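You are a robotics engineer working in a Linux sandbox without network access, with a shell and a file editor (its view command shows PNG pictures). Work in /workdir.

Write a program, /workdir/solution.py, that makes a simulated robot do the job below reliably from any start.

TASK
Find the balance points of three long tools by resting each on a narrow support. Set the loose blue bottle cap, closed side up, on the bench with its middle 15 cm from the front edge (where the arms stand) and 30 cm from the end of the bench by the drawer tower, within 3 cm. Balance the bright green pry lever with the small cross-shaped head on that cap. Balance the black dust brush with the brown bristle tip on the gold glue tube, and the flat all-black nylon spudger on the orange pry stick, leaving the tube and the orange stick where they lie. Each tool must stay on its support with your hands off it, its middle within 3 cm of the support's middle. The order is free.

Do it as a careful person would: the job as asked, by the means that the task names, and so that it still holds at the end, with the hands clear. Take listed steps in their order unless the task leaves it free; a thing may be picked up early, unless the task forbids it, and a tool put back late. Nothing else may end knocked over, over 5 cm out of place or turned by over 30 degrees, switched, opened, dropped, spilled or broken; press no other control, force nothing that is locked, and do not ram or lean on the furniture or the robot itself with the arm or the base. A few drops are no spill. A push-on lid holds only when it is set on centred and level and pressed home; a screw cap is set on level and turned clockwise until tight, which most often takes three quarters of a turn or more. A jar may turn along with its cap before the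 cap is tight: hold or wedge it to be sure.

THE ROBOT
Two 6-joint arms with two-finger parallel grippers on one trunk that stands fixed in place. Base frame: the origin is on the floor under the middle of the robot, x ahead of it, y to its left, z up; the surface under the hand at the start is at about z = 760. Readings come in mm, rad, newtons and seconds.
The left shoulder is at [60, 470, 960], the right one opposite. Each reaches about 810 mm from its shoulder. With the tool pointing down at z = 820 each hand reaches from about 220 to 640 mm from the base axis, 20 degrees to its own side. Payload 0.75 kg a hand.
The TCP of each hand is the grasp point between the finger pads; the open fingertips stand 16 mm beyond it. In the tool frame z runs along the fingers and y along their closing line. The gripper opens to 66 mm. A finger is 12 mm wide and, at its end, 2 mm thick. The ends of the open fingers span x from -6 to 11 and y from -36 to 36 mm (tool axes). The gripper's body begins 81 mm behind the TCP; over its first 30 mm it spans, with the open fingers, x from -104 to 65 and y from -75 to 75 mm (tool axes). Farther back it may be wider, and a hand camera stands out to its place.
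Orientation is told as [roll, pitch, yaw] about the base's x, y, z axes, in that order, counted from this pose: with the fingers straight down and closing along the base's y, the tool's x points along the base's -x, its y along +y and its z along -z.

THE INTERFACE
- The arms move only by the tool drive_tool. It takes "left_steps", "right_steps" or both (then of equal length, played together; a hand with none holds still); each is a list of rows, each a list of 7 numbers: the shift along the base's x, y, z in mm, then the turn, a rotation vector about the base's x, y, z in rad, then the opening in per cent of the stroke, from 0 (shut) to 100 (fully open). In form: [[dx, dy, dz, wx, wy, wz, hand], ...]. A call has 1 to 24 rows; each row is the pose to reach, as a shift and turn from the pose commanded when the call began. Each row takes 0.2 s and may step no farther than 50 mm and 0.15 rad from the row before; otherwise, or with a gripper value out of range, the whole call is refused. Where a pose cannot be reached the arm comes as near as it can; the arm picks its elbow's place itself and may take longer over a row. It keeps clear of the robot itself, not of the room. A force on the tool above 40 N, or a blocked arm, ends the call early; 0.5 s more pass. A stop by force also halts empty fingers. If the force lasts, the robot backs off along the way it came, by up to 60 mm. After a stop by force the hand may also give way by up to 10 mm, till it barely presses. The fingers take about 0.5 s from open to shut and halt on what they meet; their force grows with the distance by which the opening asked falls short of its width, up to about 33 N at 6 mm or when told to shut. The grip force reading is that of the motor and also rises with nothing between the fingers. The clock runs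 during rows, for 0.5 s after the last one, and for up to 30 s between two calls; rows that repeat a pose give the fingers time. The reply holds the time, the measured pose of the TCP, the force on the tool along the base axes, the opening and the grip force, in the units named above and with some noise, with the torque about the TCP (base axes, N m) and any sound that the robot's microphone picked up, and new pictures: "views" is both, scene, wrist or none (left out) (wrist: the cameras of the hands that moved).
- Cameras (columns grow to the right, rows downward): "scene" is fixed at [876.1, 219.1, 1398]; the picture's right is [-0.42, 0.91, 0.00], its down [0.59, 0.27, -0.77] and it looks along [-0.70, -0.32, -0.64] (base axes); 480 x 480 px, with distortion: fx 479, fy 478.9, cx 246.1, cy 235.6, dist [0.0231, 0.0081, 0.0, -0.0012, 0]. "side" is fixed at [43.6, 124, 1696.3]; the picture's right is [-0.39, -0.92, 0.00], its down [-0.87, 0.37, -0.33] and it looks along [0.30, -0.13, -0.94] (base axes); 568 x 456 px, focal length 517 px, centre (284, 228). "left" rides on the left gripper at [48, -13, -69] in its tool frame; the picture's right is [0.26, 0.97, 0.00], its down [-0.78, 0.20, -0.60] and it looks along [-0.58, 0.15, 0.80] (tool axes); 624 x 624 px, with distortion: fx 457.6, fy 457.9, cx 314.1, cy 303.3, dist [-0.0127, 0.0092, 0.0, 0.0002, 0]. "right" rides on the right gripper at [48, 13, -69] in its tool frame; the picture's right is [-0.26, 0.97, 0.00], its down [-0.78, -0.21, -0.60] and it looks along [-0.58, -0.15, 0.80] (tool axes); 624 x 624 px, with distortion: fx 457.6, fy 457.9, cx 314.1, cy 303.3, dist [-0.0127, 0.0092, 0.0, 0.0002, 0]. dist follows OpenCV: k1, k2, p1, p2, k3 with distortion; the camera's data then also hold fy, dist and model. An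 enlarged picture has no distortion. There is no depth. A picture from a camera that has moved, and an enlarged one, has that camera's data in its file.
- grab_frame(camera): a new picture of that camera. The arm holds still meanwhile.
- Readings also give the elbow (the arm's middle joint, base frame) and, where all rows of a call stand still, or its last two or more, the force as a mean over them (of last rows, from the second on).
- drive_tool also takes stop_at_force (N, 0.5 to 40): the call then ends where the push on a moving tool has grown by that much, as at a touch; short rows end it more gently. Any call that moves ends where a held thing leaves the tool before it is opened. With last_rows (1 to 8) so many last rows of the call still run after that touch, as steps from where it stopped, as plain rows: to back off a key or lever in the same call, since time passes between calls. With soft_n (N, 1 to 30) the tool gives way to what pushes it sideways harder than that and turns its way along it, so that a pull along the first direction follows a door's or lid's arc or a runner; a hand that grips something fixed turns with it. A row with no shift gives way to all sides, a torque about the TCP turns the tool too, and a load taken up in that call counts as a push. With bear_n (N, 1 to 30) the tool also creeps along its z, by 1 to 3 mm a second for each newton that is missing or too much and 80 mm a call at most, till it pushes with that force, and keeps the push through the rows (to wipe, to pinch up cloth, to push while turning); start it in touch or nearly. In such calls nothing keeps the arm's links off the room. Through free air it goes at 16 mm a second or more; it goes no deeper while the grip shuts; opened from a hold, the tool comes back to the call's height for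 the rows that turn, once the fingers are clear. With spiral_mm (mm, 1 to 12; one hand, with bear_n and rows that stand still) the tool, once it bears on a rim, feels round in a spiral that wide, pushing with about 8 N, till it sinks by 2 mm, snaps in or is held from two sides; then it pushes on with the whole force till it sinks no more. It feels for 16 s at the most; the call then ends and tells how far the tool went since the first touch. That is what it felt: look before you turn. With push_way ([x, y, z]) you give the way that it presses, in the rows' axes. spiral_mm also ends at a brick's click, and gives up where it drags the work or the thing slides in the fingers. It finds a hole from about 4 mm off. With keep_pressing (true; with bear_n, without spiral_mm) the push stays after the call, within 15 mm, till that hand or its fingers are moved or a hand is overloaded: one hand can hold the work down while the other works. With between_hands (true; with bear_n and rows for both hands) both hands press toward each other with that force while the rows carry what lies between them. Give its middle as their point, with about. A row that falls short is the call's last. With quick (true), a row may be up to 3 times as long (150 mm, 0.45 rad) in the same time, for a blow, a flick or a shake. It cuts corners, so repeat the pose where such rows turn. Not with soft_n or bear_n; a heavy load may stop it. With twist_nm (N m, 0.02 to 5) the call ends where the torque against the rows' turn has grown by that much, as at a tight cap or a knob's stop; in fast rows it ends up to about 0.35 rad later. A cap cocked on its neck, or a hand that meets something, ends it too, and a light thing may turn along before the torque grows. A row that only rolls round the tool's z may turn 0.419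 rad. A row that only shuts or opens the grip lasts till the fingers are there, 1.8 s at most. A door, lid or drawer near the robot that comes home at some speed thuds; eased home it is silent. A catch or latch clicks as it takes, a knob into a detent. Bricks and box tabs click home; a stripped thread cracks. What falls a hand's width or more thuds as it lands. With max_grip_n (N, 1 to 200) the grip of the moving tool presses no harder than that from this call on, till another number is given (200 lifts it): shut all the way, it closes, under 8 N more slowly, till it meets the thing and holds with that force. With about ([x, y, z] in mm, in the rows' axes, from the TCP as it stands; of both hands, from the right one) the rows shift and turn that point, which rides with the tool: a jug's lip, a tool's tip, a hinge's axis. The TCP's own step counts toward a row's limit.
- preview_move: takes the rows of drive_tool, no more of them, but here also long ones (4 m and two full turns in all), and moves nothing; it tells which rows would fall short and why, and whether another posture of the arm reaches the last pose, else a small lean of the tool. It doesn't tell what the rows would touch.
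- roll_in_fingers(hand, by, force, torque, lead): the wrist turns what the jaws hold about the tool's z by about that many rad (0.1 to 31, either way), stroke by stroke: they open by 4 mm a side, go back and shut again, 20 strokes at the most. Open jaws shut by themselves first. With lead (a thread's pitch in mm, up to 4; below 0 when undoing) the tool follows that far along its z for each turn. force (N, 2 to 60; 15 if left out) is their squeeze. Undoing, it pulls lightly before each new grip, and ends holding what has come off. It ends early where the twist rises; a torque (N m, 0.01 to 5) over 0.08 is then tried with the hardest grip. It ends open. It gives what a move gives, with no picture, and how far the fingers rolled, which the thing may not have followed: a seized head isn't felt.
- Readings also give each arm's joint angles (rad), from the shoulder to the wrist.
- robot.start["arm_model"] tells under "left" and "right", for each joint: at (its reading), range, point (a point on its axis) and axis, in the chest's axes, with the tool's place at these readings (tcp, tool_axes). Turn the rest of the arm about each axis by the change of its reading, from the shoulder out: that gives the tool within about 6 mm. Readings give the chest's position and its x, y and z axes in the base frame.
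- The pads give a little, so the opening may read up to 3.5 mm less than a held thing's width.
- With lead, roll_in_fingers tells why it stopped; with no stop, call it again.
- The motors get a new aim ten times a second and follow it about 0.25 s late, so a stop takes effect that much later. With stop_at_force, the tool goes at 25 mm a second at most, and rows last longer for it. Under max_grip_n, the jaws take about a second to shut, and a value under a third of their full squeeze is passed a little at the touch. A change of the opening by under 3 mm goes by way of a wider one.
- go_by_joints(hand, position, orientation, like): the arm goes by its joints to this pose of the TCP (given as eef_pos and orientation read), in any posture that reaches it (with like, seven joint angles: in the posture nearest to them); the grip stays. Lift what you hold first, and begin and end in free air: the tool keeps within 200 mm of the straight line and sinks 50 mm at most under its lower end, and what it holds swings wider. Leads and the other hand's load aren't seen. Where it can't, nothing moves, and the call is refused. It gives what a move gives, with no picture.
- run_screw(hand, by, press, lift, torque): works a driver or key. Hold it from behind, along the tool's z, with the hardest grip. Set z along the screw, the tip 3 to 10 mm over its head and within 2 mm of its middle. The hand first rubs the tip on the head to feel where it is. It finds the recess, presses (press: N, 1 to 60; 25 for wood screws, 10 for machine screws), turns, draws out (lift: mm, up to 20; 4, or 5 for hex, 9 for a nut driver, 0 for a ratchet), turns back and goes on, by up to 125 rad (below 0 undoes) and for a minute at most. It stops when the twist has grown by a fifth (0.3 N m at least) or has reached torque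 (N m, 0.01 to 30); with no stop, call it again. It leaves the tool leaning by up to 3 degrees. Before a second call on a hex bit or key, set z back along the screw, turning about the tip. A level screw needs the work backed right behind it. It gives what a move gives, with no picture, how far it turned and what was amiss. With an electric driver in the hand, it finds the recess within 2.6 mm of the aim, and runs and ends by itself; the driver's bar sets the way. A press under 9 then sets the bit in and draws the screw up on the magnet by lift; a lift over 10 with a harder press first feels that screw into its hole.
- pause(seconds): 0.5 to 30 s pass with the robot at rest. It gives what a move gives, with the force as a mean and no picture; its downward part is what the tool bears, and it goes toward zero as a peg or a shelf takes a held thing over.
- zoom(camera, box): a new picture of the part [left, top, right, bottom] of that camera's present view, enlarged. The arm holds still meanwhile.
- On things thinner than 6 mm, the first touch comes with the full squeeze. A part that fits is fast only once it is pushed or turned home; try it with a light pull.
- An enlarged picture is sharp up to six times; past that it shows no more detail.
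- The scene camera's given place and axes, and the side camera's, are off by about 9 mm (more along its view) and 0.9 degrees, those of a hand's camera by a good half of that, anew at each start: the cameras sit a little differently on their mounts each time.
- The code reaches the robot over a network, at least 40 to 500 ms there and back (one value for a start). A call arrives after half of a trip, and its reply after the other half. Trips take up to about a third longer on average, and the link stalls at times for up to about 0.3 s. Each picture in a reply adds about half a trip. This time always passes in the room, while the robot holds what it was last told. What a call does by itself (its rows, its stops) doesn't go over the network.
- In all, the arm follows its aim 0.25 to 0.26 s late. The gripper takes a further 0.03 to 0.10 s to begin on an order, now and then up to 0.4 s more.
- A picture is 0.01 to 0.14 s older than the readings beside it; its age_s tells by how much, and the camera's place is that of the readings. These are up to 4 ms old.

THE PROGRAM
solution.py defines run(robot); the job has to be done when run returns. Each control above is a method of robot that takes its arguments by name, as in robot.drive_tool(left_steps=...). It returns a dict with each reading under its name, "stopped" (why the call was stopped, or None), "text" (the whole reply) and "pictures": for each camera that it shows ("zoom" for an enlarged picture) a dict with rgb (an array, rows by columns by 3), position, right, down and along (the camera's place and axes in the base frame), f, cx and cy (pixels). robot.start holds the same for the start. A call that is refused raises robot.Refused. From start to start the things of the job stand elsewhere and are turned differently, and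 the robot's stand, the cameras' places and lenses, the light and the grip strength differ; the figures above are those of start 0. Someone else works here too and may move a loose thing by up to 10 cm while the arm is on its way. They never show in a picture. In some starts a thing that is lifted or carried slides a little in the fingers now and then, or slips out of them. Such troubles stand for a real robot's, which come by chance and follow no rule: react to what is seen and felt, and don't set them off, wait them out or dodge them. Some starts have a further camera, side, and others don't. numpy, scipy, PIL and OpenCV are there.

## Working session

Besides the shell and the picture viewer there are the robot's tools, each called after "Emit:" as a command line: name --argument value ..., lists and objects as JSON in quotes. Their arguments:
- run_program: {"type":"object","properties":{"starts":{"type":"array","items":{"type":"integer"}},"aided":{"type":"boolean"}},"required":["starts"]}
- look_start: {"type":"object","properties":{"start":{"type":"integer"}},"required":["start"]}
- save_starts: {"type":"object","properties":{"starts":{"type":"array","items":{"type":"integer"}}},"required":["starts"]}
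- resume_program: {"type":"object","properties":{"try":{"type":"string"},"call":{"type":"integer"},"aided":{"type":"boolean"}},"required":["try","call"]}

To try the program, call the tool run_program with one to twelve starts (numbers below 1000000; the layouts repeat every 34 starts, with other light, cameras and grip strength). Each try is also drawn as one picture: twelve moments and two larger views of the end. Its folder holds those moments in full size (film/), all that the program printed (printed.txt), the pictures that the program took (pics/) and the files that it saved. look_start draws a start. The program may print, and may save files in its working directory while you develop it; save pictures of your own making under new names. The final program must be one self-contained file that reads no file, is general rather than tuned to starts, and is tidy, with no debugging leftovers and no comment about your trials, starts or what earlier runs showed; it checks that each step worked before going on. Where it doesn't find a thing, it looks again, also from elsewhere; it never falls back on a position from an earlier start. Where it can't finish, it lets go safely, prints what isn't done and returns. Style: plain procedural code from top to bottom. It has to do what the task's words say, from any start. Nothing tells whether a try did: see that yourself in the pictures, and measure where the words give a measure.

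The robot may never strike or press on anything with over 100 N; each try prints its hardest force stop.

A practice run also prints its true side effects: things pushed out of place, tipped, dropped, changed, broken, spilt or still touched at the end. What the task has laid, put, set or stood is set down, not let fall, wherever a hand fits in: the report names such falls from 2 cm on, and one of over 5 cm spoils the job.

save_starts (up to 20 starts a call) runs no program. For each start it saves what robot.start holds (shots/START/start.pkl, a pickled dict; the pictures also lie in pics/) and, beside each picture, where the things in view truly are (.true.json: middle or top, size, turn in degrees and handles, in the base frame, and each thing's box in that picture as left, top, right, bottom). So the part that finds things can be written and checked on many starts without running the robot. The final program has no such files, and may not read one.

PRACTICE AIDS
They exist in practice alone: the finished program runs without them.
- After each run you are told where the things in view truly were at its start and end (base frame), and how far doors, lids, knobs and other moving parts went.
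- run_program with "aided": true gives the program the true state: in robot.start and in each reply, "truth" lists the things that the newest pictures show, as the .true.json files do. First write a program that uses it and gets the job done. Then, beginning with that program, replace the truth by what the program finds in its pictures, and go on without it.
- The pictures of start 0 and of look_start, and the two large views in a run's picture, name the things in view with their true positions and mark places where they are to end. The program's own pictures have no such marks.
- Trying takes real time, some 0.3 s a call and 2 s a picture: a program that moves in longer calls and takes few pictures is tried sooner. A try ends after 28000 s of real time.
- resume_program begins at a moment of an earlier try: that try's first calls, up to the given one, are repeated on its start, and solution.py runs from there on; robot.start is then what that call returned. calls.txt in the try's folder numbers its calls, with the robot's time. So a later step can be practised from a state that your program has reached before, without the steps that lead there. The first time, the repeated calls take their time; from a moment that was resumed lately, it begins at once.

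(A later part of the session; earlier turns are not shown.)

View /workdir/v/show.png

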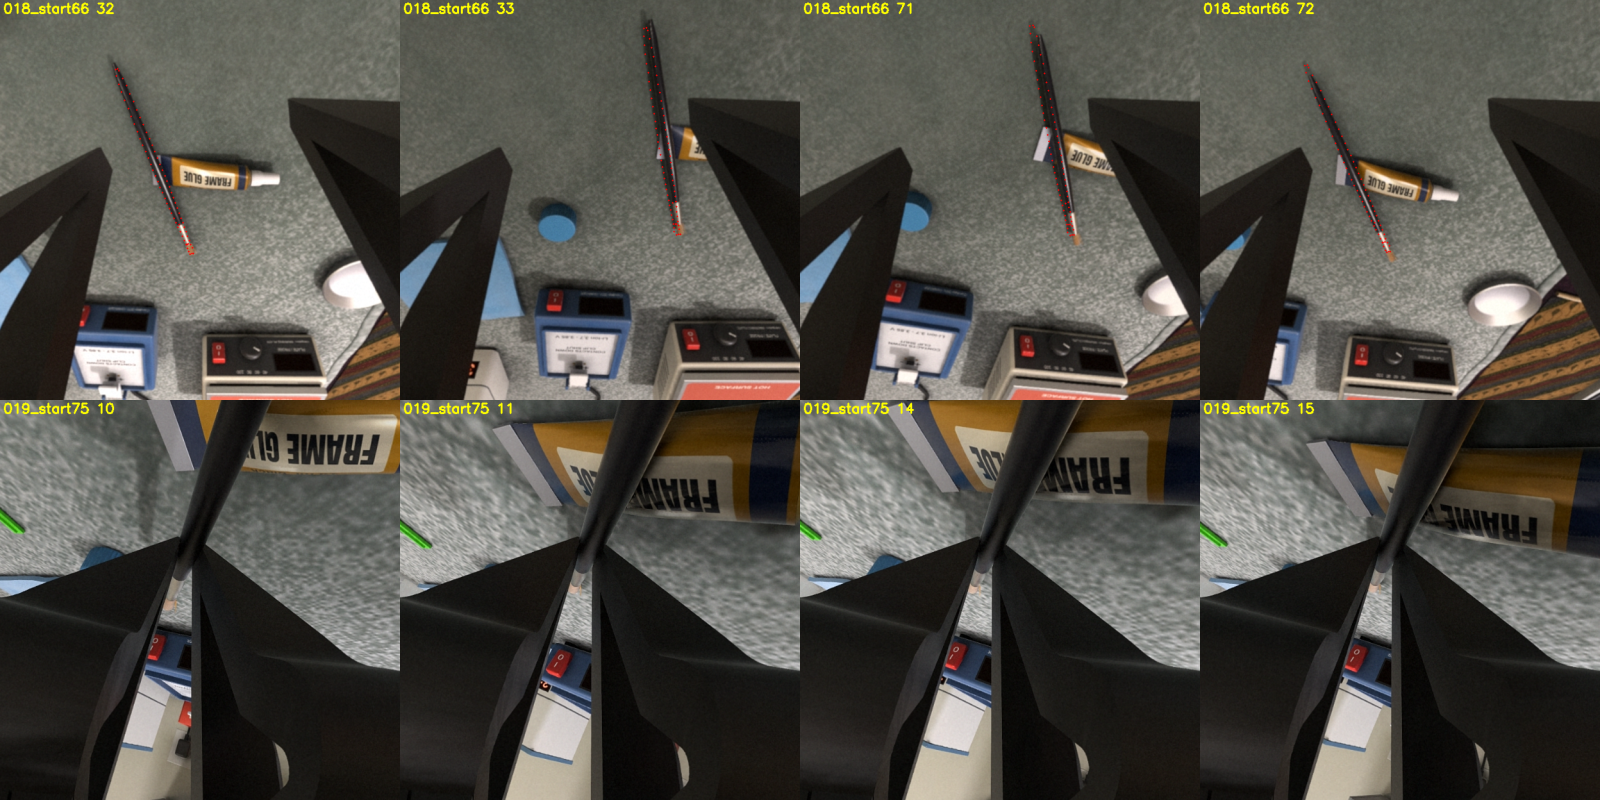

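```bash
cd /workdir && cat mk.sh res.sh && wc -l src/* && cat src/a_head.py src/b_arm.py src/c_cam.py
```

```text
#!/bin/bash
cd /workdir; cat src/[a-y]_*.py src/$1 > solution.py; python -c "import ast;ast.parse(open('solution.py').read())"
#!/bin/bash
for d in runs/$1_*; do echo "== $d"; grep -E "TRIAL|SEQ|RESULT|release|TROUBLE|STOPPED|LOST" $d/trace.txt | sed -e "s/'offset': /o/; s/'press': /p/; s/'steps': (\([0-9.]*\)[^)]*)/s\1/; s/release brush //; s/RESULT //; s/TRIAL //; s/SEQ /  /; s/, /,/g" | cut -c1-260; done
   67 src/a_head.py
  143 src/b_arm.py
  259 src/c_cam.py
  251 src/d_things.py
  189 src/e_look.py
  176 src/f_handle.py
   20 src/g_main.py
   45 src/y_trace.py
   69 src/z_brush.py
   49 src/z_data.py
   35 src/z_first.py
   22 src/z_id.py
   30 src/z_id2.py
   40 src/z_probe.py
   21 src/z_survey_test.py
 1416 total
"""Balance three long tools on narrow supports, guided by the two hand cameras.

The motor readings are too coarse for this job, so every hand picture is located on the bench by the
grain of the cloth.  All places below are in that bench map (mm, base axes, bench top at BENCH_Z).
"""
from itertools import product
from types import SimpleNamespace

import cv2
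import numpy as np
from scipy.optimize import least_squares
from scipy.spatial.transform import Rotation

BENCH_Z = 760.0
SAFE_Z = BENCH_Z + 110.0                        # height of the fingertips for going about empty
STROKE = 66.0                                   # widest opening of the jaws
TIP = np.array([0.0, 0.0, 16.0])                # middle between the fingertips, tool frame
BODY = np.array([(-104, -25, -81), (-104, 25, -81), (0, -75, -81), (0, 75, -81), (65, -45, -65), (65, 45, -65)]) - TIP
DOWN = np.diag([-1.0, 1.0, -1.0])               # tool axes with the fingers straight down
UP = np.array([0.0, 0.0, 1.0])
JOINTS = [0, 1, 3, 4, 5, 6]                     # the arm model's joints that really move
DEAD_BAND = np.array([3.0, 20.0, 5.0, 3.0, 4.0, 2.5]) / 1000     # first guess of their friction, rad
SAG_SPREAD = np.array([6.0, 14.0, 30.0, 15.0, 20.0, 7.0]) / 1000
POSTURE_WEIGHTS = np.array([0.5, 2.0, 1.0, 1.0, 1.0, 0.3]) / 8
MAP_CORNER = np.array([120.0, -760.0])
MAP_SIZE = np.array([600.0, 1400.0])
TONES = np.array([[0.5, 0.6, 0.5], [2, -2, 0], [0, -2, 2]], np.float32)    # hue counts more than shade
GRAIN_STEP = 0.5                                # mm a pixel in the map of the cloth's grain
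SUPPORTS = {"lever": "cap", "brush": "tube", "spudger": "stick"}
SURVEY = {                                      # fingertips, yaw and pitch for the pictures from high up
    "left": [(300, 400, 975, 0, 0.45), (300, 290, 975, 0, 0.45), (300, 180, 975, 0, 0.45), (295, 80, 965, 0, 0.4),
             (320, 50, 955, -0.5, 0.3)],
    "right": [(300, -480, 975, 0, 0.45), (300, -370, 975, 0, 0.45), (300, -260, 975, 0, 0.45),
              (300, -150, 975, 0, 0.45), (320, -60, 955, 0.5, 0.3)]}


# ---------------------------------------------------------------- small geometry

def turn(vector):
    return cv2.Rodrigues(np.asarray(vector, float))[0]


def turn_vector(matrix):
    return Rotation.from_matrix(matrix).as_rotvec()


def unit(vector):
    return np.asarray(vector, float) / np.linalg.norm(vector)


def softened(misses):
    """Residuals whose squares grow only slowly beyond one, so that stray points count for little."""
    return np.sign(misses) * np.sqrt(np.log1p(misses ** 2))


def heading(angle):
    return np.array([np.cos(angle), np.sin(angle), 0.0])


def hand_axes(yaw, pitch=0.0, roll=0.0):
    """Tool axes for a hand that faces yaw; a negative pitch points the fingers ahead."""
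    return turn([0, 0, yaw]) @ turn([roll, 0, 0]) @ turn([0, pitch, 0]) @ DOWN


def hand_angles(rot):
    """The yaw, pitch and roll that hand_axes turns into these tool axes."""
    return Rotation.from_matrix(rot @ DOWN).as_euler("ZXY")[[0, 2, 1]]

# ---------------------------------------------------------------- arms

def make_arm(robot, side):
    start = robot.start
    model = start["arm_model"][side]
    chest, origin = np.array(start["chest axes"]).T, np.array(start["chest position"])
    axes = np.array(model["axis"])[JOINTS] @ chest.T
    arm = SimpleNamespace(
        robot=robot, side=side, sign=1 if side == "left" else -1,
        zero=np.array(model["at"])[JOINTS], limits=np.array(model["range"])[JOINTS],
        points=np.array(model["point"])[JOINTS] @ chest.T + origin,
        axes=axes / np.linalg.norm(axes, axis=1)[:, None],
        tcp=chest @ model["tcp"] + origin,
        tool=turn(turn_vector(chest @ np.array(model["tool_axes"]).T)),
        stops=np.zeros((0, 4, 6)),
        shift=np.zeros(3), twist=np.eye(3), grip=100.0, mount=None, held=None)
    arm.q = arm.located_at = arm.zero
    read_arm(arm, start)
    arm.command = (arm.pos, arm.rot)
    return arm


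def forward(arm, q):
    """TCP, tool axes and Jacobian at the joint angles q."""
    rot, pos, axes, points = np.eye(3), np.zeros(3), [], []
    for axis, point, angle in zip(arm.axes, arm.points, q - arm.zero):
        axes.append(rot @ axis)
        points.append(rot @ point + pos)
        step = turn(axis * angle)
        pos, rot = pos + rot @ (point - step @ point), rot @ step
    pos = pos + rot @ arm.tcp
    return pos, rot @ arm.tool, np.vstack([np.cross(axes, pos - points).T, np.transpose(axes)])


def inverse(arm, pos, rot, q):
    """Joint angles near q for that pose of the TCP, or None where there are none."""
    for _ in range(40):
        at, axes, jacobian = forward(arm, q)
        step = np.linalg.lstsq(jacobian, np.r_[pos - at, turn_vector(rot @ axes.T)], rcond=None)[0]
        size = np.abs(step).max()
        q = q + step * min(1.0, 0.4 / max(size, 1e-9))
        if size < 1e-6:
            return q
    return None


def read_arm(arm, reply):
    arm.pos = np.array(reply[arm.side + "_eef_pos"], float)
    arm.rot = Rotation.from_euler("xyz", reply[arm.side + "_orientation"]).as_matrix() @ DOWN
    arm.width = reply[arm.side + "_grip_width"]
    arm.force = np.array(reply[arm.side + "_wrist_force"], float)
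    read = np.array(reply[arm.side + "_joint angles"], float)[JOINTS]
    exact = inverse(arm, arm.pos, arm.rot, read)
    arm.q = read if exact is None else exact


def fingertips(arm):
    """Where the fingertips are in the bench map, and the tool's axes there."""
    return arm.pos + arm.rot @ TIP + arm.shift, arm.twist @ arm.rot


def joints_for(arm, tip, rot, q):
    rot = arm.twist.T @ rot
    return inverse(arm, tip - arm.shift - rot @ TIP, rot, q)


def strain(arm, tip, rot):
    """How awkward that pose is for the arm: zero at ease, infinite beyond its reach."""
    shoulder, elbow, wrist = arm.points[[1, 2, 4]]
    to_wrist = tip - arm.shift + arm.twist.T @ rot @ (arm.tool.T @ (wrist - arm.tcp) - TIP)
    spare = np.linalg.norm(elbow - shoulder) + np.linalg.norm(wrist - elbow) - np.linalg.norm(to_wrist - shoulder)
    if spare < 12 or to_wrist[0] < 150 or abs(hand_angles(rot)[0]) > 1.8:
        return np.inf
    return (max(0.0, 45 - spare) / 60) ** 2 + (max(0.0, 230 - to_wrist[0]) / 150) ** 2


def play(arm, aims, **options):
    """Send joint aims as rows of drive_tool; returns the last reply."""
    poses = [forward(arm, q)[:2] for q in aims]
    for first in range(0, len(poses), 24):
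        pos, rot = arm.command
        rows = [[*map(float, p - pos), *map(float, turn_vector(r @ rot.T)), float(arm.grip)]
                for p, r in poses[first:first + 24]]
        reply = arm.robot.drive_tool(**{arm.side + "_steps": rows}, **options)
        read_arm(arm, reply)
        arm.command = poses[first:first + 24][-1]
        if reply["stopped"]:
            arm.command = forward(arm, arm.q + lags(arm, arm.q[None], np.zeros((1, 6)))[0])[:2]
            arm.stops = arm.stops[:0]
            break
    return reply


def kinship(stops, other_stops):
    """For each joint, how much the lag at one stop (angles, ways of approach) tells about that at another."""
    apart = stops[:, None, 0] - other_stops[:, 0]
    near = np.exp(-apart ** 2 @ POSTURE_WEIGHTS)[..., None]
    ways = stops[:, None, 1] * other_stops[:, 1]
    return np.moveaxis(near * (SAG_SPREAD ** 2 + ways * (DEAD_BAND / 3) ** 2) + 0.002 ** 2 * np.exp(-np.abs(apart) / 0.05), 2, 0)


def lags(arm, angles, ways):
    """How far the joints will rest short of their aims, judged by the arm's earlier stops."""
    _, known_ways, known_lags, noise = arm.stops.transpose(1, 2, 0)
    weights = np.linalg.solve(kinship(arm.stops, arm.stops) + noise[:, None] ** 2 * np.eye(len(arm.stops)),
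                              (known_lags - DEAD_BAND[:, None] * known_ways)[..., None])
    return DEAD_BAND * ways + (kinship(np.stack([angles, ways], axis=1), arm.stops) @ weights)[..., 0].T


def move(arm, tip, rot, pace=30.0, learn=True, **options):
    """Take the fingertips in a straight line to a pose of the bench map, by pace mm a row.

    The aims lead each joint by its sag and friction, and end with the friction half relieved.
    """
    tip0, rot0 = fingertips(arm)
    angles = hand_angles(rot0)
    swing = hand_angles(rot) - angles
    count = int(max(1, np.ceil(np.linalg.norm(tip - tip0) / pace), np.ceil(np.linalg.norm(swing) / 0.09)))
    path = [arm.q]
    for part in np.arange(1, count + 1) / count:
        path.append(joints_for(arm, tip0 + part * (tip - tip0), hand_axes(*(angles + part * swing)), path[-1]))
        if path[-1] is None:
            raise RuntimeError("the %s arm can't reach %s" % (arm.side, np.round(tip)))
    steps = np.diff(path, axis=0)
    ways = np.clip(steps * count / 0.0015, -1, 1)
    places = np.array(path + [path[-1]] * 3)
    aims = places + lags(arm, places, np.array([ways[0], *ways, ways[-1], ways[-1], ways[-1] / 2]))
    reply = play(arm, aims, **options)
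    if reply["stopped"]:
        raise RuntimeError("the %s arm was stopped: %s" % (arm.side, reply["stopped"]))
    TRACE("move", arm, path, aims[:-1], aims[-1], learn)
    if learn:
        unsure = (np.abs(ways[-1]) < 1) | ((ways[0] != ways[-1]) & (np.abs(steps[-1]) < 0.006))
        noise = 0.002 + 0.015 * np.abs(steps[-1]) + DEAD_BAND * unsure
        arm.stops = np.r_[arm.stops[-149:], [[arm.q, ways[-1], aims[-2] - arm.q, noise]]]
    return reply


def set_grip(arm, opening, **options):
    """Open the jaws to so many mm; 0 shuts them."""
    arm.grip = 100.0 * min(float(opening) / STROKE, 1.0)
    read_arm(arm, arm.robot.drive_tool(**{arm.side + "_steps": [[0.0] * 6 + [arm.grip]] * 2}, **options))

# ---------------------------------------------------------------- hand cameras

def make_view(arm, reply):
    """An undistorted hand picture with the tool pose that was read beside it."""
    picture = reply["pictures"][arm.side]
    lens = np.array([[picture["f"], 0, picture["cx"]], [0, picture.get("fy", picture["f"]), picture["cy"]],
                     [0, 0, 1.0]])
    rgb = cv2.undistort(np.asarray(picture["rgb"], np.uint8), lens, np.array(picture.get("dist", [0.0] * 5), float))
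    axes = turn(turn_vector(np.array([picture["right"], picture["down"], picture["along"]]).T))
    if arm.mount is None:
        arm.mount = (arm.rot.T @ (picture["position"] - arm.pos), arm.rot.T @ axes)
    return SimpleNamespace(arm=arm, lens=lens, rgb=rgb, log=np.log(rgb.astype(np.float32) + 12), width=arm.width,
                           read_tip=arm.pos + arm.rot @ TIP, read_rot=arm.rot, free=None)


def set_pose(view, shift, twist):
    """Place the camera, given how far the fingertips truly are from their reading."""
    offset, axes = view.arm.mount
    view.shift, view.twist = shift, twist
    tool = twist @ view.read_rot
    view.pos, view.rot = view.read_tip + shift + tool @ (offset - TIP), tool @ axes


def pixels(lens, pos, rot, points):
    rays = (points - pos) @ rot @ lens.T
    return rays[..., :2] / np.maximum(rays[..., 2:], 1.0)


def project(view, points):
    return pixels(view.lens, view.pos, view.rot, np.asarray(points, float))


def on_bench(view, image_points, z=BENCH_Z):
    rays = np.c_[image_points, np.ones(len(image_points))] @ np.linalg.inv(view.lens).T @ view.rot.T
    return view.pos + rays * (z - view.pos[2]) / np.minimum(rays[:, 2:], -0.05)


def sample(image, image_points):
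    points = np.asarray(image_points, np.float32)
    flat = points.reshape(-1, points.shape[-2], 2)
    values = cv2.remap(image, flat, None, cv2.INTER_LINEAR)
    return values.reshape(points.shape[:-1] + image.shape[2:])


def from_above(view, image, corner, step, shape, z=BENCH_Z):
    """The image as seen from straight above: rows run along x, columns along y."""
    plane = np.array([[0, step, corner[0]], [step, 0, corner[1]], [0, 0, z]]) - np.outer(view.pos, [0, 0, 1])
    return cv2.warpPerspective(image, view.lens @ view.rot.T @ plane, (int(shape[1]), int(shape[0])),
                               flags=cv2.INTER_LINEAR | cv2.WARP_INVERSE_MAP)


def finger_edges(width, side, length):
    """The edges of one finger in the tool frame: tip, outer near, inner far, inner near, outer far."""
    near, far = np.array([4.95, side * width / 2, 16.0]), np.array([-4.95, side * width / 2, 16.0])
    outer = np.array([0.0, side * 1.93, 0.0])
    return np.array([(near, far)] + [(start, start + length * np.array([dx, side * dy, -1.0])) for start, dx, dy in (
        (near + outer, 0.198, 0.448), (far, -0.359, 0.101), (near, 0.198, 0.101), (far + outer, -0.359, 0.448))])


def mask_fingers(view):
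    """Mark the pixels that aren't hidden by the fingers."""
    free = np.ones(view.rgb.shape[:2], np.uint8)
    for side in (-1, 1):
        corners = pixels(view.lens, *view.arm.mount, finger_edges(view.width, side, 60.0).reshape(-1, 3))
        cv2.fillConvexPoly(free, cv2.convexHull(np.clip(corners, -5000, 5000).astype(np.int32)), 0)
    if view.width < 30:
        free[int(corners[0, 1]) + 70:] = 0
    view.free = cv2.erode(free, np.ones((9, 9), np.uint8), borderType=cv2.BORDER_CONSTANT, borderValue=0)


def find_mount(arm, views):
    """Find where the camera sits on the hand from the outline of the open fingers."""
    lens, (offset, axes) = views[0].lens, arm.mount
    bright = np.max([cv2.GaussianBlur(view.log.max(axis=2), (0, 0), 0.8) for view in views], axis=0)
    parts = np.linspace(0.1, 0.9, 14)[:, None]
    edges = [(edge, side) for side in (-1, 1) for edge in finger_edges(views[0].width, side, 17.0)[:3]]
    points = np.concatenate([a + parts * (b - a) for (a, b), _ in edges])
    normals = []
    for (a, b), side in edges:
        ends = pixels(lens, offset, axes, np.array([a, b, finger_edges(views[0].width, side, 17.0).mean((0, 1))]))
        normal = unit((ends[1] - ends[0])[::-1] * [1, -1])
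        normals += [normal * np.sign(normal @ (ends[0] - ends[2]))] * len(parts)
    normals = np.array(normals)

    grid = np.mgrid[-17:17:1.2, -17:17:1.2, -32:32:2.0].reshape(3, -1).T @ axes.T
    places = pixels(lens, offset + grid[:, None], axes, points)
    soft = cv2.GaussianBlur(bright, (0, 0), 2.5)
    rise = np.clip(sample(soft, places + 4 * normals) - sample(soft, places - 4 * normals), -0.6, 0.6)
    fit = np.r_[offset + grid[rise.mean(axis=1).argmax()], 0.0, 0.0, 0.0]

    for reach in (8.0, 3.0):
        steps = np.arange(-reach, reach + 0.1, 0.25)
        lines = pixels(lens, fit[:3], turn(fit[3:]) @ axes, points)[:, None] + steps[:, None] * normals[:, None]
        rise = sample(bright, lines + normals[:, None]) - sample(bright, lines - normals[:, None])
        seen = lines[np.arange(len(lines)), rise.argmax(axis=1)]

        def misses(x):
            off = ((pixels(lens, x[:3], turn(x[3:]) @ axes, points) - seen) * normals).sum(axis=1)
            return np.r_[off, x[3:] / 0.01]

        fit = least_squares(misses, fit, loss="cauchy").x
    arm.mount = (fit[:3], turn(fit[3:]) @ axes)
    return np.mean(np.abs(misses(fit)[:-3]) < 1.5) > 0.7


# ---------------------------------------------------------------- the bench map

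def footprint(view, step, flattest):
    """First pixel and shape of the part of the map that the view shows from no flatter an angle than that."""
    rows, columns = view.rgb.shape[:2]
    rim = on_bench(view, np.array([(u, v) for u in (0, columns) for v in (0, rows / 2, rows)], float))[:, :2]
    reach = 0.95 * np.tan(np.arccos(flattest)) * (view.pos[2] - BENCH_Z)
    low = np.maximum(np.maximum(rim.min(axis=0), view.pos[:2] - reach), MAP_CORNER)
    high = np.minimum(np.minimum(rim.max(axis=0), view.pos[:2] + reach), MAP_CORNER + MAP_SIZE)
    first = np.ceil((low - MAP_CORNER) / step).astype(int)
    return first, np.maximum(((high - MAP_CORNER) / step).astype(int) - first, 1)


def steepness(view, corner, step, shape, z=BENCH_Z):
    """Cosine of the angle at which the view meets the bench; zero where it doesn't see it."""
    height = view.pos[2] - z
    x, y = (np.arange(n, dtype=np.float32) * step + corner[i] - view.pos[i] for i, n in enumerate(shape))
    ahead = x[:, None] * view.rot[0, 2] + y * view.rot[1, 2] > height * view.rot[2, 2]
    free = from_above(view, view.free * 255, corner, step, shape, z) > 250
    return (height / np.sqrt(x[:, None] ** 2 + y ** 2 + height ** 2) * (free & ahead)).astype(np.float32)


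def grain(view, boxes=()):
    """The fine pattern of the cloth in this view, from above, with its weight and place in the map.

    What is hidden by the boxes, each given by its corners, is left out.
    """
    height = view.pos[2] - BENCH_Z
    flattest = np.clip(np.sqrt(max(height, 0) / 450), 0.35, 0.62)
    first, shape = footprint(view, GRAIN_STEP, flattest)
    corner = MAP_CORNER + first * GRAIN_STEP
    blur = np.clip(0.45 * GRAIN_STEP * view.lens[0, 0] / height, 0.3, 1.0)
    flat = from_above(view, cv2.GaussianBlur(view.log.mean(axis=2), (0, 0), blur), corner, GRAIN_STEP, shape)
    cosine = steepness(view, corner, GRAIN_STEP, shape)
    seen = (cosine > flattest).astype(np.float32)
    for box in boxes:
        shadow = view.pos + (box - view.pos) * height / np.maximum(view.pos[2] - box[:, 2:], 10.0)
        cv2.fillConvexPoly(seen, cv2.convexHull(((shadow[:, :2] - corner)[:, ::-1] / GRAIN_STEP).astype(np.int32)), 0)

    def smooth(image, sigma):
        return cv2.GaussianBlur(image * seen, (0, 0), sigma) / (cv2.GaussianBlur(seen, (0, 0), sigma) + 1e-6)

    pattern = smooth(flat, 1.2) - smooth(flat, 3.6)
    pattern *= seen / (np.sqrt(smooth(pattern ** 2, 4.0)) + 1e-3)
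    return SimpleNamespace(pattern=pattern, weight=seen * cosine ** 4, first=first)


def match_grain(one, other, search, half):
    """Pairs of map places at which patches of one show up in other, search mm off at most."""
    reach = int(search / GRAIN_STEP)
    stride = int(max(half * 0.7, np.sqrt((one.weight > 0).sum() / 350)))
    whole = cv2.erode((one.weight > 0).astype(np.uint8), np.ones((2 * half - 5,) * 2, np.uint8))
    wide = half + reach
    pairs = []
    for row in range(half, one.pattern.shape[0] - half, stride):
        for column in range(half, one.pattern.shape[1] - half, stride):
            i, j = one.first - other.first + (row, column)
            inside = wide <= i < other.pattern.shape[0] - wide and wide <= j < other.pattern.shape[1] - wide
            if not (inside and whole[row, column] and other.weight[i, j] > 0):
                continue
            score = cv2.matchTemplate(other.pattern[i - wide:i + wide + 1, j - wide:j + wide + 1],
                                      one.pattern[row - half:row + half + 1, column - half:column + half + 1],
                                      cv2.TM_CCORR_NORMED)
            _, best, _, (v, u) = cv2.minMaxLoc(score)
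            if best > 0.35 and 0 < u < 2 * reach and 0 < v < 2 * reach:
                below, above = score[[u - 1, u], [v, v - 1]], score[[u + 1, u], [v, v + 1]]
                peak = (u, v) + 0.5 * (above - below) / (2 * best - above - below + 1e-6) - reach
                pairs.append([one.first + (row, column), one.first + (row, column) + peak])
    pairs = MAP_CORNER + GRAIN_STEP * np.reshape(pairs, (-1, 2, 2))
    if len(pairs) < 8:
        return np.zeros((0, 2, 3))
    if len(pairs) < 60:
        _, agree = cv2.estimateAffine2D(pairs[:, 0].copy(), pairs[:, 1].copy(), ransacReprojThreshold=0.6)
    else:
        _, agree = cv2.findHomography(pairs[:, 0], pairs[:, 1], cv2.RANSAC, 0.6)
    pairs = pairs[agree.ravel() > 0] if agree is not None else pairs[:0]
    return np.concatenate([pairs, np.full((len(pairs), 2, 1), BENCH_Z)], axis=2)


def add_grain(bench, piece):
    part = tuple(slice(first, first + size) for first, size in zip(piece.first, piece.pattern.shape))
    old = np.minimum(bench.weight[part], 2.0)
    bench.bare[part] |= cv2.blur(piece.pattern * bench.pattern[part], (25, 25)) > 0.3
    bench.weight[part] = old + piece.weight
    bench.pattern[part] = (bench.pattern[part] * old + piece.pattern * piece.weight) / (bench.weight[part] + 1e-6)


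def map_bench(views):
    """Adjust the survey's camera poses to each other and join their grain into one map."""
    def place(x):
        for view, error in zip(views, x[:-1].reshape(-1, 6)):
            set_pose(view, error[:3] + x[-1] * UP, turn(error[3:] / 100))

    def misses(x):
        place(x)
        gaps = np.concatenate([(project(b, on_bench(a, in_a)) - in_b).ravel() for a, b, in_a, in_b in links])
        return np.r_[softened(gaps / 0.5), x / 6.0]

    fit = np.zeros(6 * len(views) + 1)
    for search in (40.0, 8.0, 3.0):
        place(fit)
        pieces, links = [grain(view) for view in views], []
        for i, j in zip(*np.triu_indices(len(views), 1)):
            pairs = match_grain(pieces[i], pieces[j], search, 18)
            if len(pairs) >= 12:
                links.append((views[i], views[j], project(views[i], pairs[:, 0]), project(views[j], pairs[:, 1])))
        fit = least_squares(misses, fit, max_nfev=25).x
    place(fit)
    shape = (MAP_SIZE / GRAIN_STEP).astype(int)
    bench = SimpleNamespace(pattern=np.zeros(shape, np.float32), weight=np.zeros(shape, np.float32),
                            bare=np.zeros(shape, bool), first=np.zeros(2, int))
    for view in views:
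        if any(view is link[0] or view is link[1] for link in links):
            add_grain(bench, grain(view))
            view.arm.shift, view.arm.twist = view.shift, view.twist
    return bench


def locate(bench, view, boxes):
    """Find the view's true pose on the map and correct its arm's readings by it."""
    arm = view.arm
    set_pose(view, arm.shift, arm.twist)
    height = view.pos[2] - BENCH_Z
    drift = np.array([2, 2, 1.5, 0.5, 0.5, 0.7]) * (1 + 8 * min(np.abs(arm.q - arm.located_at).max(), 0.6))
    fit, rounds = np.zeros(6), 0

    def misses(x):
        set_pose(view, arm.shift + x[:3], turn(x[3:] / 100) @ arm.twist)
        return np.r_[softened((on_bench(view, seen) - pairs[:, 1])[:, :2].ravel() / 0.3), x / drift]

    for search in (4.0 + height / 18, 25.0, 2.5):
        if search == 25.0 and rounds:
            continue
        pairs = match_grain(grain(view, boxes), bench, search, 16 if height > 170 else 12)
        if len(pairs) >= 12:
            seen = project(view, pairs[:, 0])
            fit = least_squares(misses, fit).x
            misses(fit)
            rounds += 1
    if rounds < 2:
        set_pose(view, arm.shift, arm.twist)
        return False
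    arm.shift, arm.twist, arm.located_at = view.shift, view.twist, arm.q
    if height > 160 and arm.held is None:
        add_grain(bench, grain(view, boxes))
    return True


def map_values(image, points):
    """What an image of the whole map holds at these places."""
    step = MAP_SIZE[0] / image.shape[0]
    index = np.clip((points[..., :2] - MAP_CORNER) / step, 0, np.array(image.shape[:2]) - 1).round().astype(int)
    return image[index[..., 0], index[..., 1]]
```

```bash
cd /workdir && cat src/d_things.py
```

```text
# ---------------------------------------------------------------- the things

def make_thing(name, shape, parts, section="box", bands=(), seats=(), balance=0.0, tolerance=(3, 3, 3), squeeze=12.0):
    """A thing's model along its own axis.

    shape: (place, half width, bottom, top) from end to end, as it lies.  parts: (from, to, half width,
    colour, weight), the stripes to know it by.  section: "box", "round", or "top" where only the top face
    shows clearly.  bands: places where its colour changes.  seats: (spot, normal, yaw, cost), the ways for a
    tool to lie level on it.  balance: first guess of its balance point.  tolerance: how closely it has to
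    be set down.  squeeze: the grip for it, in newtons.
    """
    shape = np.array(shape, float)
    rest = shape[:, 3].max() / 2
    rim = np.r_[shape, shape[::-1] * [1, -1, 1, 1], shape[:1]]
    edges = [(a, b, section == "top") for a, b in zip(rim, rim[1:])]
    for place in bands:
        cut = np.array([np.interp(place, shape[:, 0], column) for column in shape.T])
        edges.append((cut * [1, 0.5, 1, 1], cut * [1, -0.5, 1, 1], True))
    outline = []
    for a, b, on_top in edges:
        count = int(np.ceil(np.linalg.norm((b - a)[:2]) / (1.0 if a[0] == b[0] else 3.0) - 1e-6))
        for part in (np.arange(count) + 0.5) / max(count, 1):
            s, t, bottom, top = a + part * (b - a)
            radius = min((top - bottom) / 2, abs(t)) if section == "round" and a[0] != b[0] else 0.0
            outline.append([s, t, *unit([a[1] - b[1], b[0] - a[0]]), (top if on_top else bottom) - rest, top - rest,
                            radius])
    return SimpleNamespace(name=name, shape=shape, parts=parts, section=section, outline=np.array(outline),
                           seats=seats, balance=balance, tolerance=tolerance, squeeze=squeeze, offsets=(18.0, 23.0, 28.0, -23.0, 0.0), press=0.3,
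                           half=shape[-1, 0], wide=shape[:, 1].max(), rest=rest, middle=None, axis=None)


def make_things():
    circle = np.linspace(np.pi, 0, 17)
    things = [
        make_thing("lever",
                   [(-49, 0.3, 1, 4), (-44, 3.5, 1, 4), (-41, 9.5, 1, 4), (-35.5, 8, 1, 4), (-34, 3.3, 1, 4),
                    (-33, 3.3, 0, 5), (49, 3.4, 0, 5)],
                   [(-32, 48, 3.4, "green", 0.7), (-42, -34, 8.5, "green", 0.3), (52, 64, 3.4, "green", -0.3)],
                   balance=-4.0),
        make_thing("cap", [(16 * np.cos(angle), 16 * np.sin(angle), 0, 16) for angle in circle],
                   [(-10, 10, 15, "blue", 1.0), (-34, -22, 15, "blue", -0.5), (22, 34, 15, "blue", -0.5)],
                   seats=[((0, 0, 16), UP, yaw, 0.0) for yaw in np.arange(12) * np.pi / 12]),
        make_thing("stick",
                   [(-40, 3.5, 0, 3), (-38, 4.2, 0, 3), (-20, 5.4, 0, 3), (20, 5.4, 0, 3), (38, 4.2, 0, 3),
                    (40, 3.5, 0, 3)],
                   [(-38, 38, 5, "orange", 1.0), (-54, -42, 5, "orange", -0.3), (42, 54, 5, "orange", -0.3)],
                   seats=[((0, 0, 3), UP, np.pi / 2 + skew, 3 * skew ** 2) for skew in (0, -0.2, 0.2, -0.4, 0.4)]),
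        make_thing("tube",
                   [(-49, 13.5, 0.5, 2), (-41.5, 13.4, 0, 2.7), (-33, 13, 0, 5), (-16, 11.9, 0, 11), (-2, 10.9, 0, 14.7),
                    (9, 10.2, 0, 16.4), (23.5, 9.3, 0, 18), (27.7, 6.1, 3, 15), (35.5, 5.9, 3, 15), (37.5, 4.9, 4, 14),
                    (49, 4.4, 4.5, 13.3)],
                   [(-41, -34, 13, "navy", 0.25), (-31, 16, 11.5, "brown", 0.4), (29, 47, 5, "white", 0.35),
                    (54, 66, 5, "white", -0.2)],
                   section="round", bands=(-41.5, -33, 17, 22.5, 27.8),
                   seats=[((-17, 2.8 * side, 9.6), (-0.29, 0.15 * side, 1), 1.09 * side, 0.0) for side in (-1, 1)]),
        make_thing("brush",
                   [(-87.5, 1.2, 2.4, 4.8), (-75, 2.3, 1.3, 5.9), (-40, 3.1, 0.5, 6.7), (5, 3.6, 0, 7.2),
                    (48.5, 2.9, 0.7, 6.5), (74.5, 2.1, 1.5, 5.7), (87.5, 2.7, 0.9, 6.3)],
                   [(-72, 46, 3.2, "black", 0.4), (51, 73, 2.4, "white", 0.35), (77, 86, 2.4, "brown", 0.25)],
                   section="round", bands=(48.5, 74.5), balance=2.0, tolerance=(1.2, 2, 2), squeeze=6.0),
        make_thing("spudger", [(-73, 0.4, 0, 4), (-53, 3.1, 0, 4), (20, 3.2, 0, 4), (73, 3.7, 0, 4)],
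                   [(-56, 72, 3.4, "grey", 0.9), (-68, -56, 2.0, "grey", 0.1), (-88, -76, 3.4, "grey", -0.2),
                    (76, 88, 3.4, "grey", -0.2)],
                   section="top", balance=5.0, tolerance=(1.2, 4, 2))]
    return {thing.name: thing for thing in things}


def frame_of(axis):
    """A thing's axes as columns: along it, to its left and up.  Takes one axis or many."""
    left = np.cross(UP, axis)
    left /= np.linalg.norm(left, axis=-1, keepdims=True)
    return np.stack([axis, left, np.cross(axis, left)], axis=-1)


def spine(thing, middle, axis, count=2):
    return middle + np.outer(np.linspace(-thing.half, thing.half, count), axis)


def box_of(thing):
    corners = np.array(list(product((-1, 1), repeat=3))) * [thing.half, thing.wide, thing.rest]
    return thing.middle + corners @ frame_of(thing.axis).T


def gaps(points, thing):
    """Roughly how far the points are from the thing."""
    along, across, up = ((points - thing.middle) @ frame_of(thing.axis)).T
    width, top = (np.interp(along, thing.shape[:, 0], thing.shape[:, i]) for i in (1, 3))
    return np.max([np.abs(along) - thing.half, np.abs(across) - width, up + thing.rest - top], axis=0)


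# ---------------------------------------------------------------- finding things by their stripes

def ramp(value, zero, one):
    return np.clip((value - zero) / (one - zero), 0, 1)


def likeness(colour, inside, beside, contrast):
    """How well a stripe shows that colour and stands out from what lies on both sides of it."""
    red, light, blue = inside[..., 0] - inside[..., 1], inside[..., 1], inside[..., 2] - inside[..., 1]
    above = [light - side[..., 1] for side in beside]
    neutral = ramp(np.abs(red - blue), 0.35, 0.18) * ramp(np.abs(red + blue), 0.35, 0.2)
    if colour == "green":
        shows = ramp(-np.maximum(red, blue), 0.25, 0.5)
    elif colour == "blue":
        shows = ramp(blue - red, 0.25, 0.5) * ramp(light, 4.2, 4.7)
    elif colour == "navy":
        shows = ramp(blue - red, 0.0, 0.25) * ramp(light, 5.1, 4.8)
    elif colour == "orange":
        shows = ramp(red, 0.12, 0.25) * ramp(red, 1.0, 0.8) * ramp(red + blue, -0.1, 0.05) * ramp(light, 4.2, 4.6)
    elif colour == "brown":
        shows = ramp(red - blue, 0.15, 0.45) * ramp(red, 0.0, 0.1)
    elif colour == "white":
        shows = neutral * ramp(np.minimum(*above), 0.05, 0.3)
    elif colour == "black":
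        shows = neutral * ramp(np.maximum(*above), 0.9, 0.4) * ramp(light, 4.9, 4.5)
    else:
        shows = neutral * ramp(light, 5.45, 5.25)
    return shows * np.tanh(contrast / (0.25 if colour in ("grey", "black") else 0.6))


def top_picture(views, corner, shape, z, known):
    """The views joined into one picture from above, a pixel to the millimetre.

    A fourth channel tells where it has data; the known things are left out of that.
    """
    picture, best = np.zeros((*shape, 3), np.float32), np.zeros(shape, np.float32)
    for view in sorted(views, key=lambda view: view.pos[1]):
        flat = from_above(view, cv2.GaussianBlur(view.log, (0, 0), 0.6), corner, 1.0, shape, z)
        cosine = steepness(view, corner, 1.0, shape, z)
        shared = (cosine > 0.7) & (best > 0.7)
        if shared.any():
            flat += np.median((picture - flat)[shared].mean(axis=1))
        better = cosine > np.maximum(best, 0.45)
        picture[better], best[better] = flat[better], cosine[better]
    for thing in known:
        ends = on_bench(views[0], project(views[0], spine(thing, thing.middle, thing.axis)), z)
        cv2.line(best, *(tuple(int(round(v)) for v in (end[:2] - corner)[::-1]) for end in ends), 0, 3)
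    return np.dstack([picture, (best > 0).astype(np.float32)])


def search(thing, picture, corner, z):
    """The best matches of the thing's stripes in a picture from above, as (score, middle, axis)."""
    def difference(one, other):
        return np.sqrt(cv2.transform(cv2.transform(one - other, TONES) ** 2, np.ones((1, 3))))

    size = np.array(picture.shape[:2])
    found = []
    count = int(np.clip(thing.half * 0.9, 12, 80))
    for angle in np.arange(count) * np.pi / count:
        along, across = heading(angle)[:2], heading(angle + np.pi / 2)[:2]
        rows, columns = int(np.abs(along) @ size / 4) + 1, int(np.abs(across) @ size)
        first = corner + (size - 1) / 2 - (4 * rows - 1) / 2 * along - (columns - 1) / 2 * across
        turned = cv2.warpAffine(picture, np.c_[across, along, first - corner][::-1].copy(), (columns, 4 * rows),
                                flags=cv2.INTER_LINEAR | cv2.WARP_INVERSE_MAP)
        turned = cv2.resize(turned, (columns, rows), interpolation=cv2.INTER_AREA)
        colours, known = turned[..., :3].copy(), turned[..., 3] > 0.99
        scores, stripes = np.zeros((2, rows, columns), np.float32), {}
        for start, end, width, colour, weight in thing.parts:
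            if (width, colour) not in stripes:
                core, gap = int(0.65 * width), int(round(1.15 * width + 1.2))
                beside = [np.roll(colours, side * gap, axis=1) for side in (-1, 1)]
                contrast = np.minimum(difference(beside[0], np.roll(colours, -core, axis=1)),
                                      difference(beside[1], np.roll(colours, core, axis=1)))
                stripe = likeness(colour, cv2.blur(colours, (2 * core + 1, 1)), beside, contrast)
                stripe *= known & np.roll(known, gap, axis=1) & np.roll(known, -gap, axis=1)
                stripes[width, colour] = cv2.blur(cv2.dilate(stripe, np.ones((1, 3))), (3, 1))
            mean = cv2.blur(stripes[width, colour], (1, 2 * int((end - start) / 8) + 1), borderType=cv2.BORDER_CONSTANT)
            shift = int(round((start + end) / 8))
            scores += weight * np.array([np.roll(mean, -shift, axis=0), np.roll(mean, shift, axis=0)])
        for _ in range(6):
            back, row, column = np.unravel_index(scores.argmax(), scores.shape)
            found.append((scores[back, row, column], np.r_[first + (4 * row + 1.5) * along + column * across, z],
                          heading(angle + back * np.pi)))
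            scores[:, max(row - 8, 0):row + 9, max(column - 12, 0):column + 13] = -1
    matches = []
    for match in sorted(found, key=lambda match: -match[0]):
        apart = [np.abs((match[1] - middle) @ frame_of(axis))[:2] > (thing.half + 10, thing.wide + 9)
                 for _, middle, axis in matches]
        if match[0] > 0.25 and all(offsets.any() for offsets in apart):
            matches.append(match)
    return matches[:12]


# ---------------------------------------------------------------- measuring things by their outline

def silhouette(thing, middle, axis, view):
    """The points that make the thing's outline in this view, and their outward normals, in its own axes."""
    s, t, normal_s, normal_t, bottom, top, radius = thing.outline.T
    normals = np.c_[normal_s, normal_t, 0 * s]
    rays = np.c_[s, t, (bottom + top) / 2] - (view.pos - middle) @ frame_of(axis)
    outward = np.cross(rays, np.cross(UP, normals))
    outward *= (np.sign((outward * normals).sum(axis=1)) / np.linalg.norm(outward, axis=1))[:, None]
    heights = np.where(outward[:, 2] > 0, top - radius, bottom + radius)
    return np.c_[s, t, heights] + radius[:, None] * (outward - normals), outward


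def outline_marks(thing, middles, axes, views, blur):
    """For many like poses at once, how clearly each point of the outline lies on an edge (nan if hidden)."""
    frames, central, marks = frame_of(axes), len(axes) // 2, []
    for view in views:
        points, outward = silhouette(thing, middles[central], axes[central], view)
        places = project(view, middles[:, None] + points @ frames.transpose(0, 2, 1))
        steps = project(view, middles[central] + (points + blur * outward) @ frames[central].T) - places[central]
        image = cv2.GaussianBlur(view.log, (0, 0), max(0.6, 0.5 * np.median(np.linalg.norm(steps, axis=1))))
        change = (sample(image, places + steps) - sample(image, places - steps)) @ TONES.T
        if thing.section == "top":
            change[..., 0] = np.where(outward[:, 2] < -0.1, np.minimum(change[..., 0], 0), change[..., 0])
        rise = np.linalg.norm(change, axis=2)
        hidden = sample(view.free, places) == 0
        marks.append(np.where(hidden.mean(axis=0) > 0.5, np.nan, ~hidden * rise / (rise + 0.3)))
    return np.concatenate(marks, axis=1)


def clearness(thing, middle, axis, views):
    """How much better the outline lies on edges than it would a little to either side."""
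    sideways = np.outer([-2.5, 0, 2.5], frame_of(axis)[:, 1])
    marks = outline_marks(thing, middle + sideways, np.array([axis] * 3), views, 0.5)
    if np.isfinite(marks[1]).sum() < 8:
        return 0.0
    return np.nanmean(marks[1] - np.minimum(marks[0], marks[2]))


def fit_outline(thing, middle, axis, views, across, along):
    """Shift the model's ends sideways, and all of it lengthwise, by so many mm at most onto the edges."""
    def best_of(middles, axes, blur):
        axes = axes / np.linalg.norm(axes, axis=1)[:, None]
        best = np.nansum(outline_marks(thing, middles, axes, views, blur), axis=1).argmax()
        return middles[best], axes[best]

    for step, blur in ((0.6, 0.7), (0.4, 0.5), (0.12, 0.45)):
        left = frame_of(axis)[:, 1]
        shifts = step * np.arange(-int(across / step), int(across / step) + 1)
        back, front = (grid.reshape(-1, 1) for grid in np.meshgrid(shifts, shifts))
        middle, axis = best_of(middle + (back + front) / 2 * left, axis + (front - back) / (2 * thing.half) * left, blur)
        shifts = step * np.arange(-int(along / step), int(along / step) + 1)[:, None]
        middle, axis = best_of(middle + shifts * axis, axis + 0 * shifts, blur)
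        across, along = min(across, 3 * step), min(along, 5 * step)
    return middle, axis


def fit_in_space(thing, middle, axis, views):
    """A long thing's place, height and slope from two views on either side of it."""
    middle, axis = fit_outline(thing, middle, axis, views[:1], 4, 8)
    ends = spine(thing, middle, axis)
    other = spine(thing, *fit_outline(thing, middle, axis, views[1:], 12, 6))
    normal = np.cross(other[0] - views[1].pos, other[1] - views[1].pos)
    rays = ends - views[0].pos
    ends = views[0].pos + rays * ((views[1].pos - views[0].pos) @ normal / (rays @ normal))[:, None]
    return fit_outline(thing, ends.mean(axis=0), unit(ends[1] - ends[0]), views, 0.5, 6)
```

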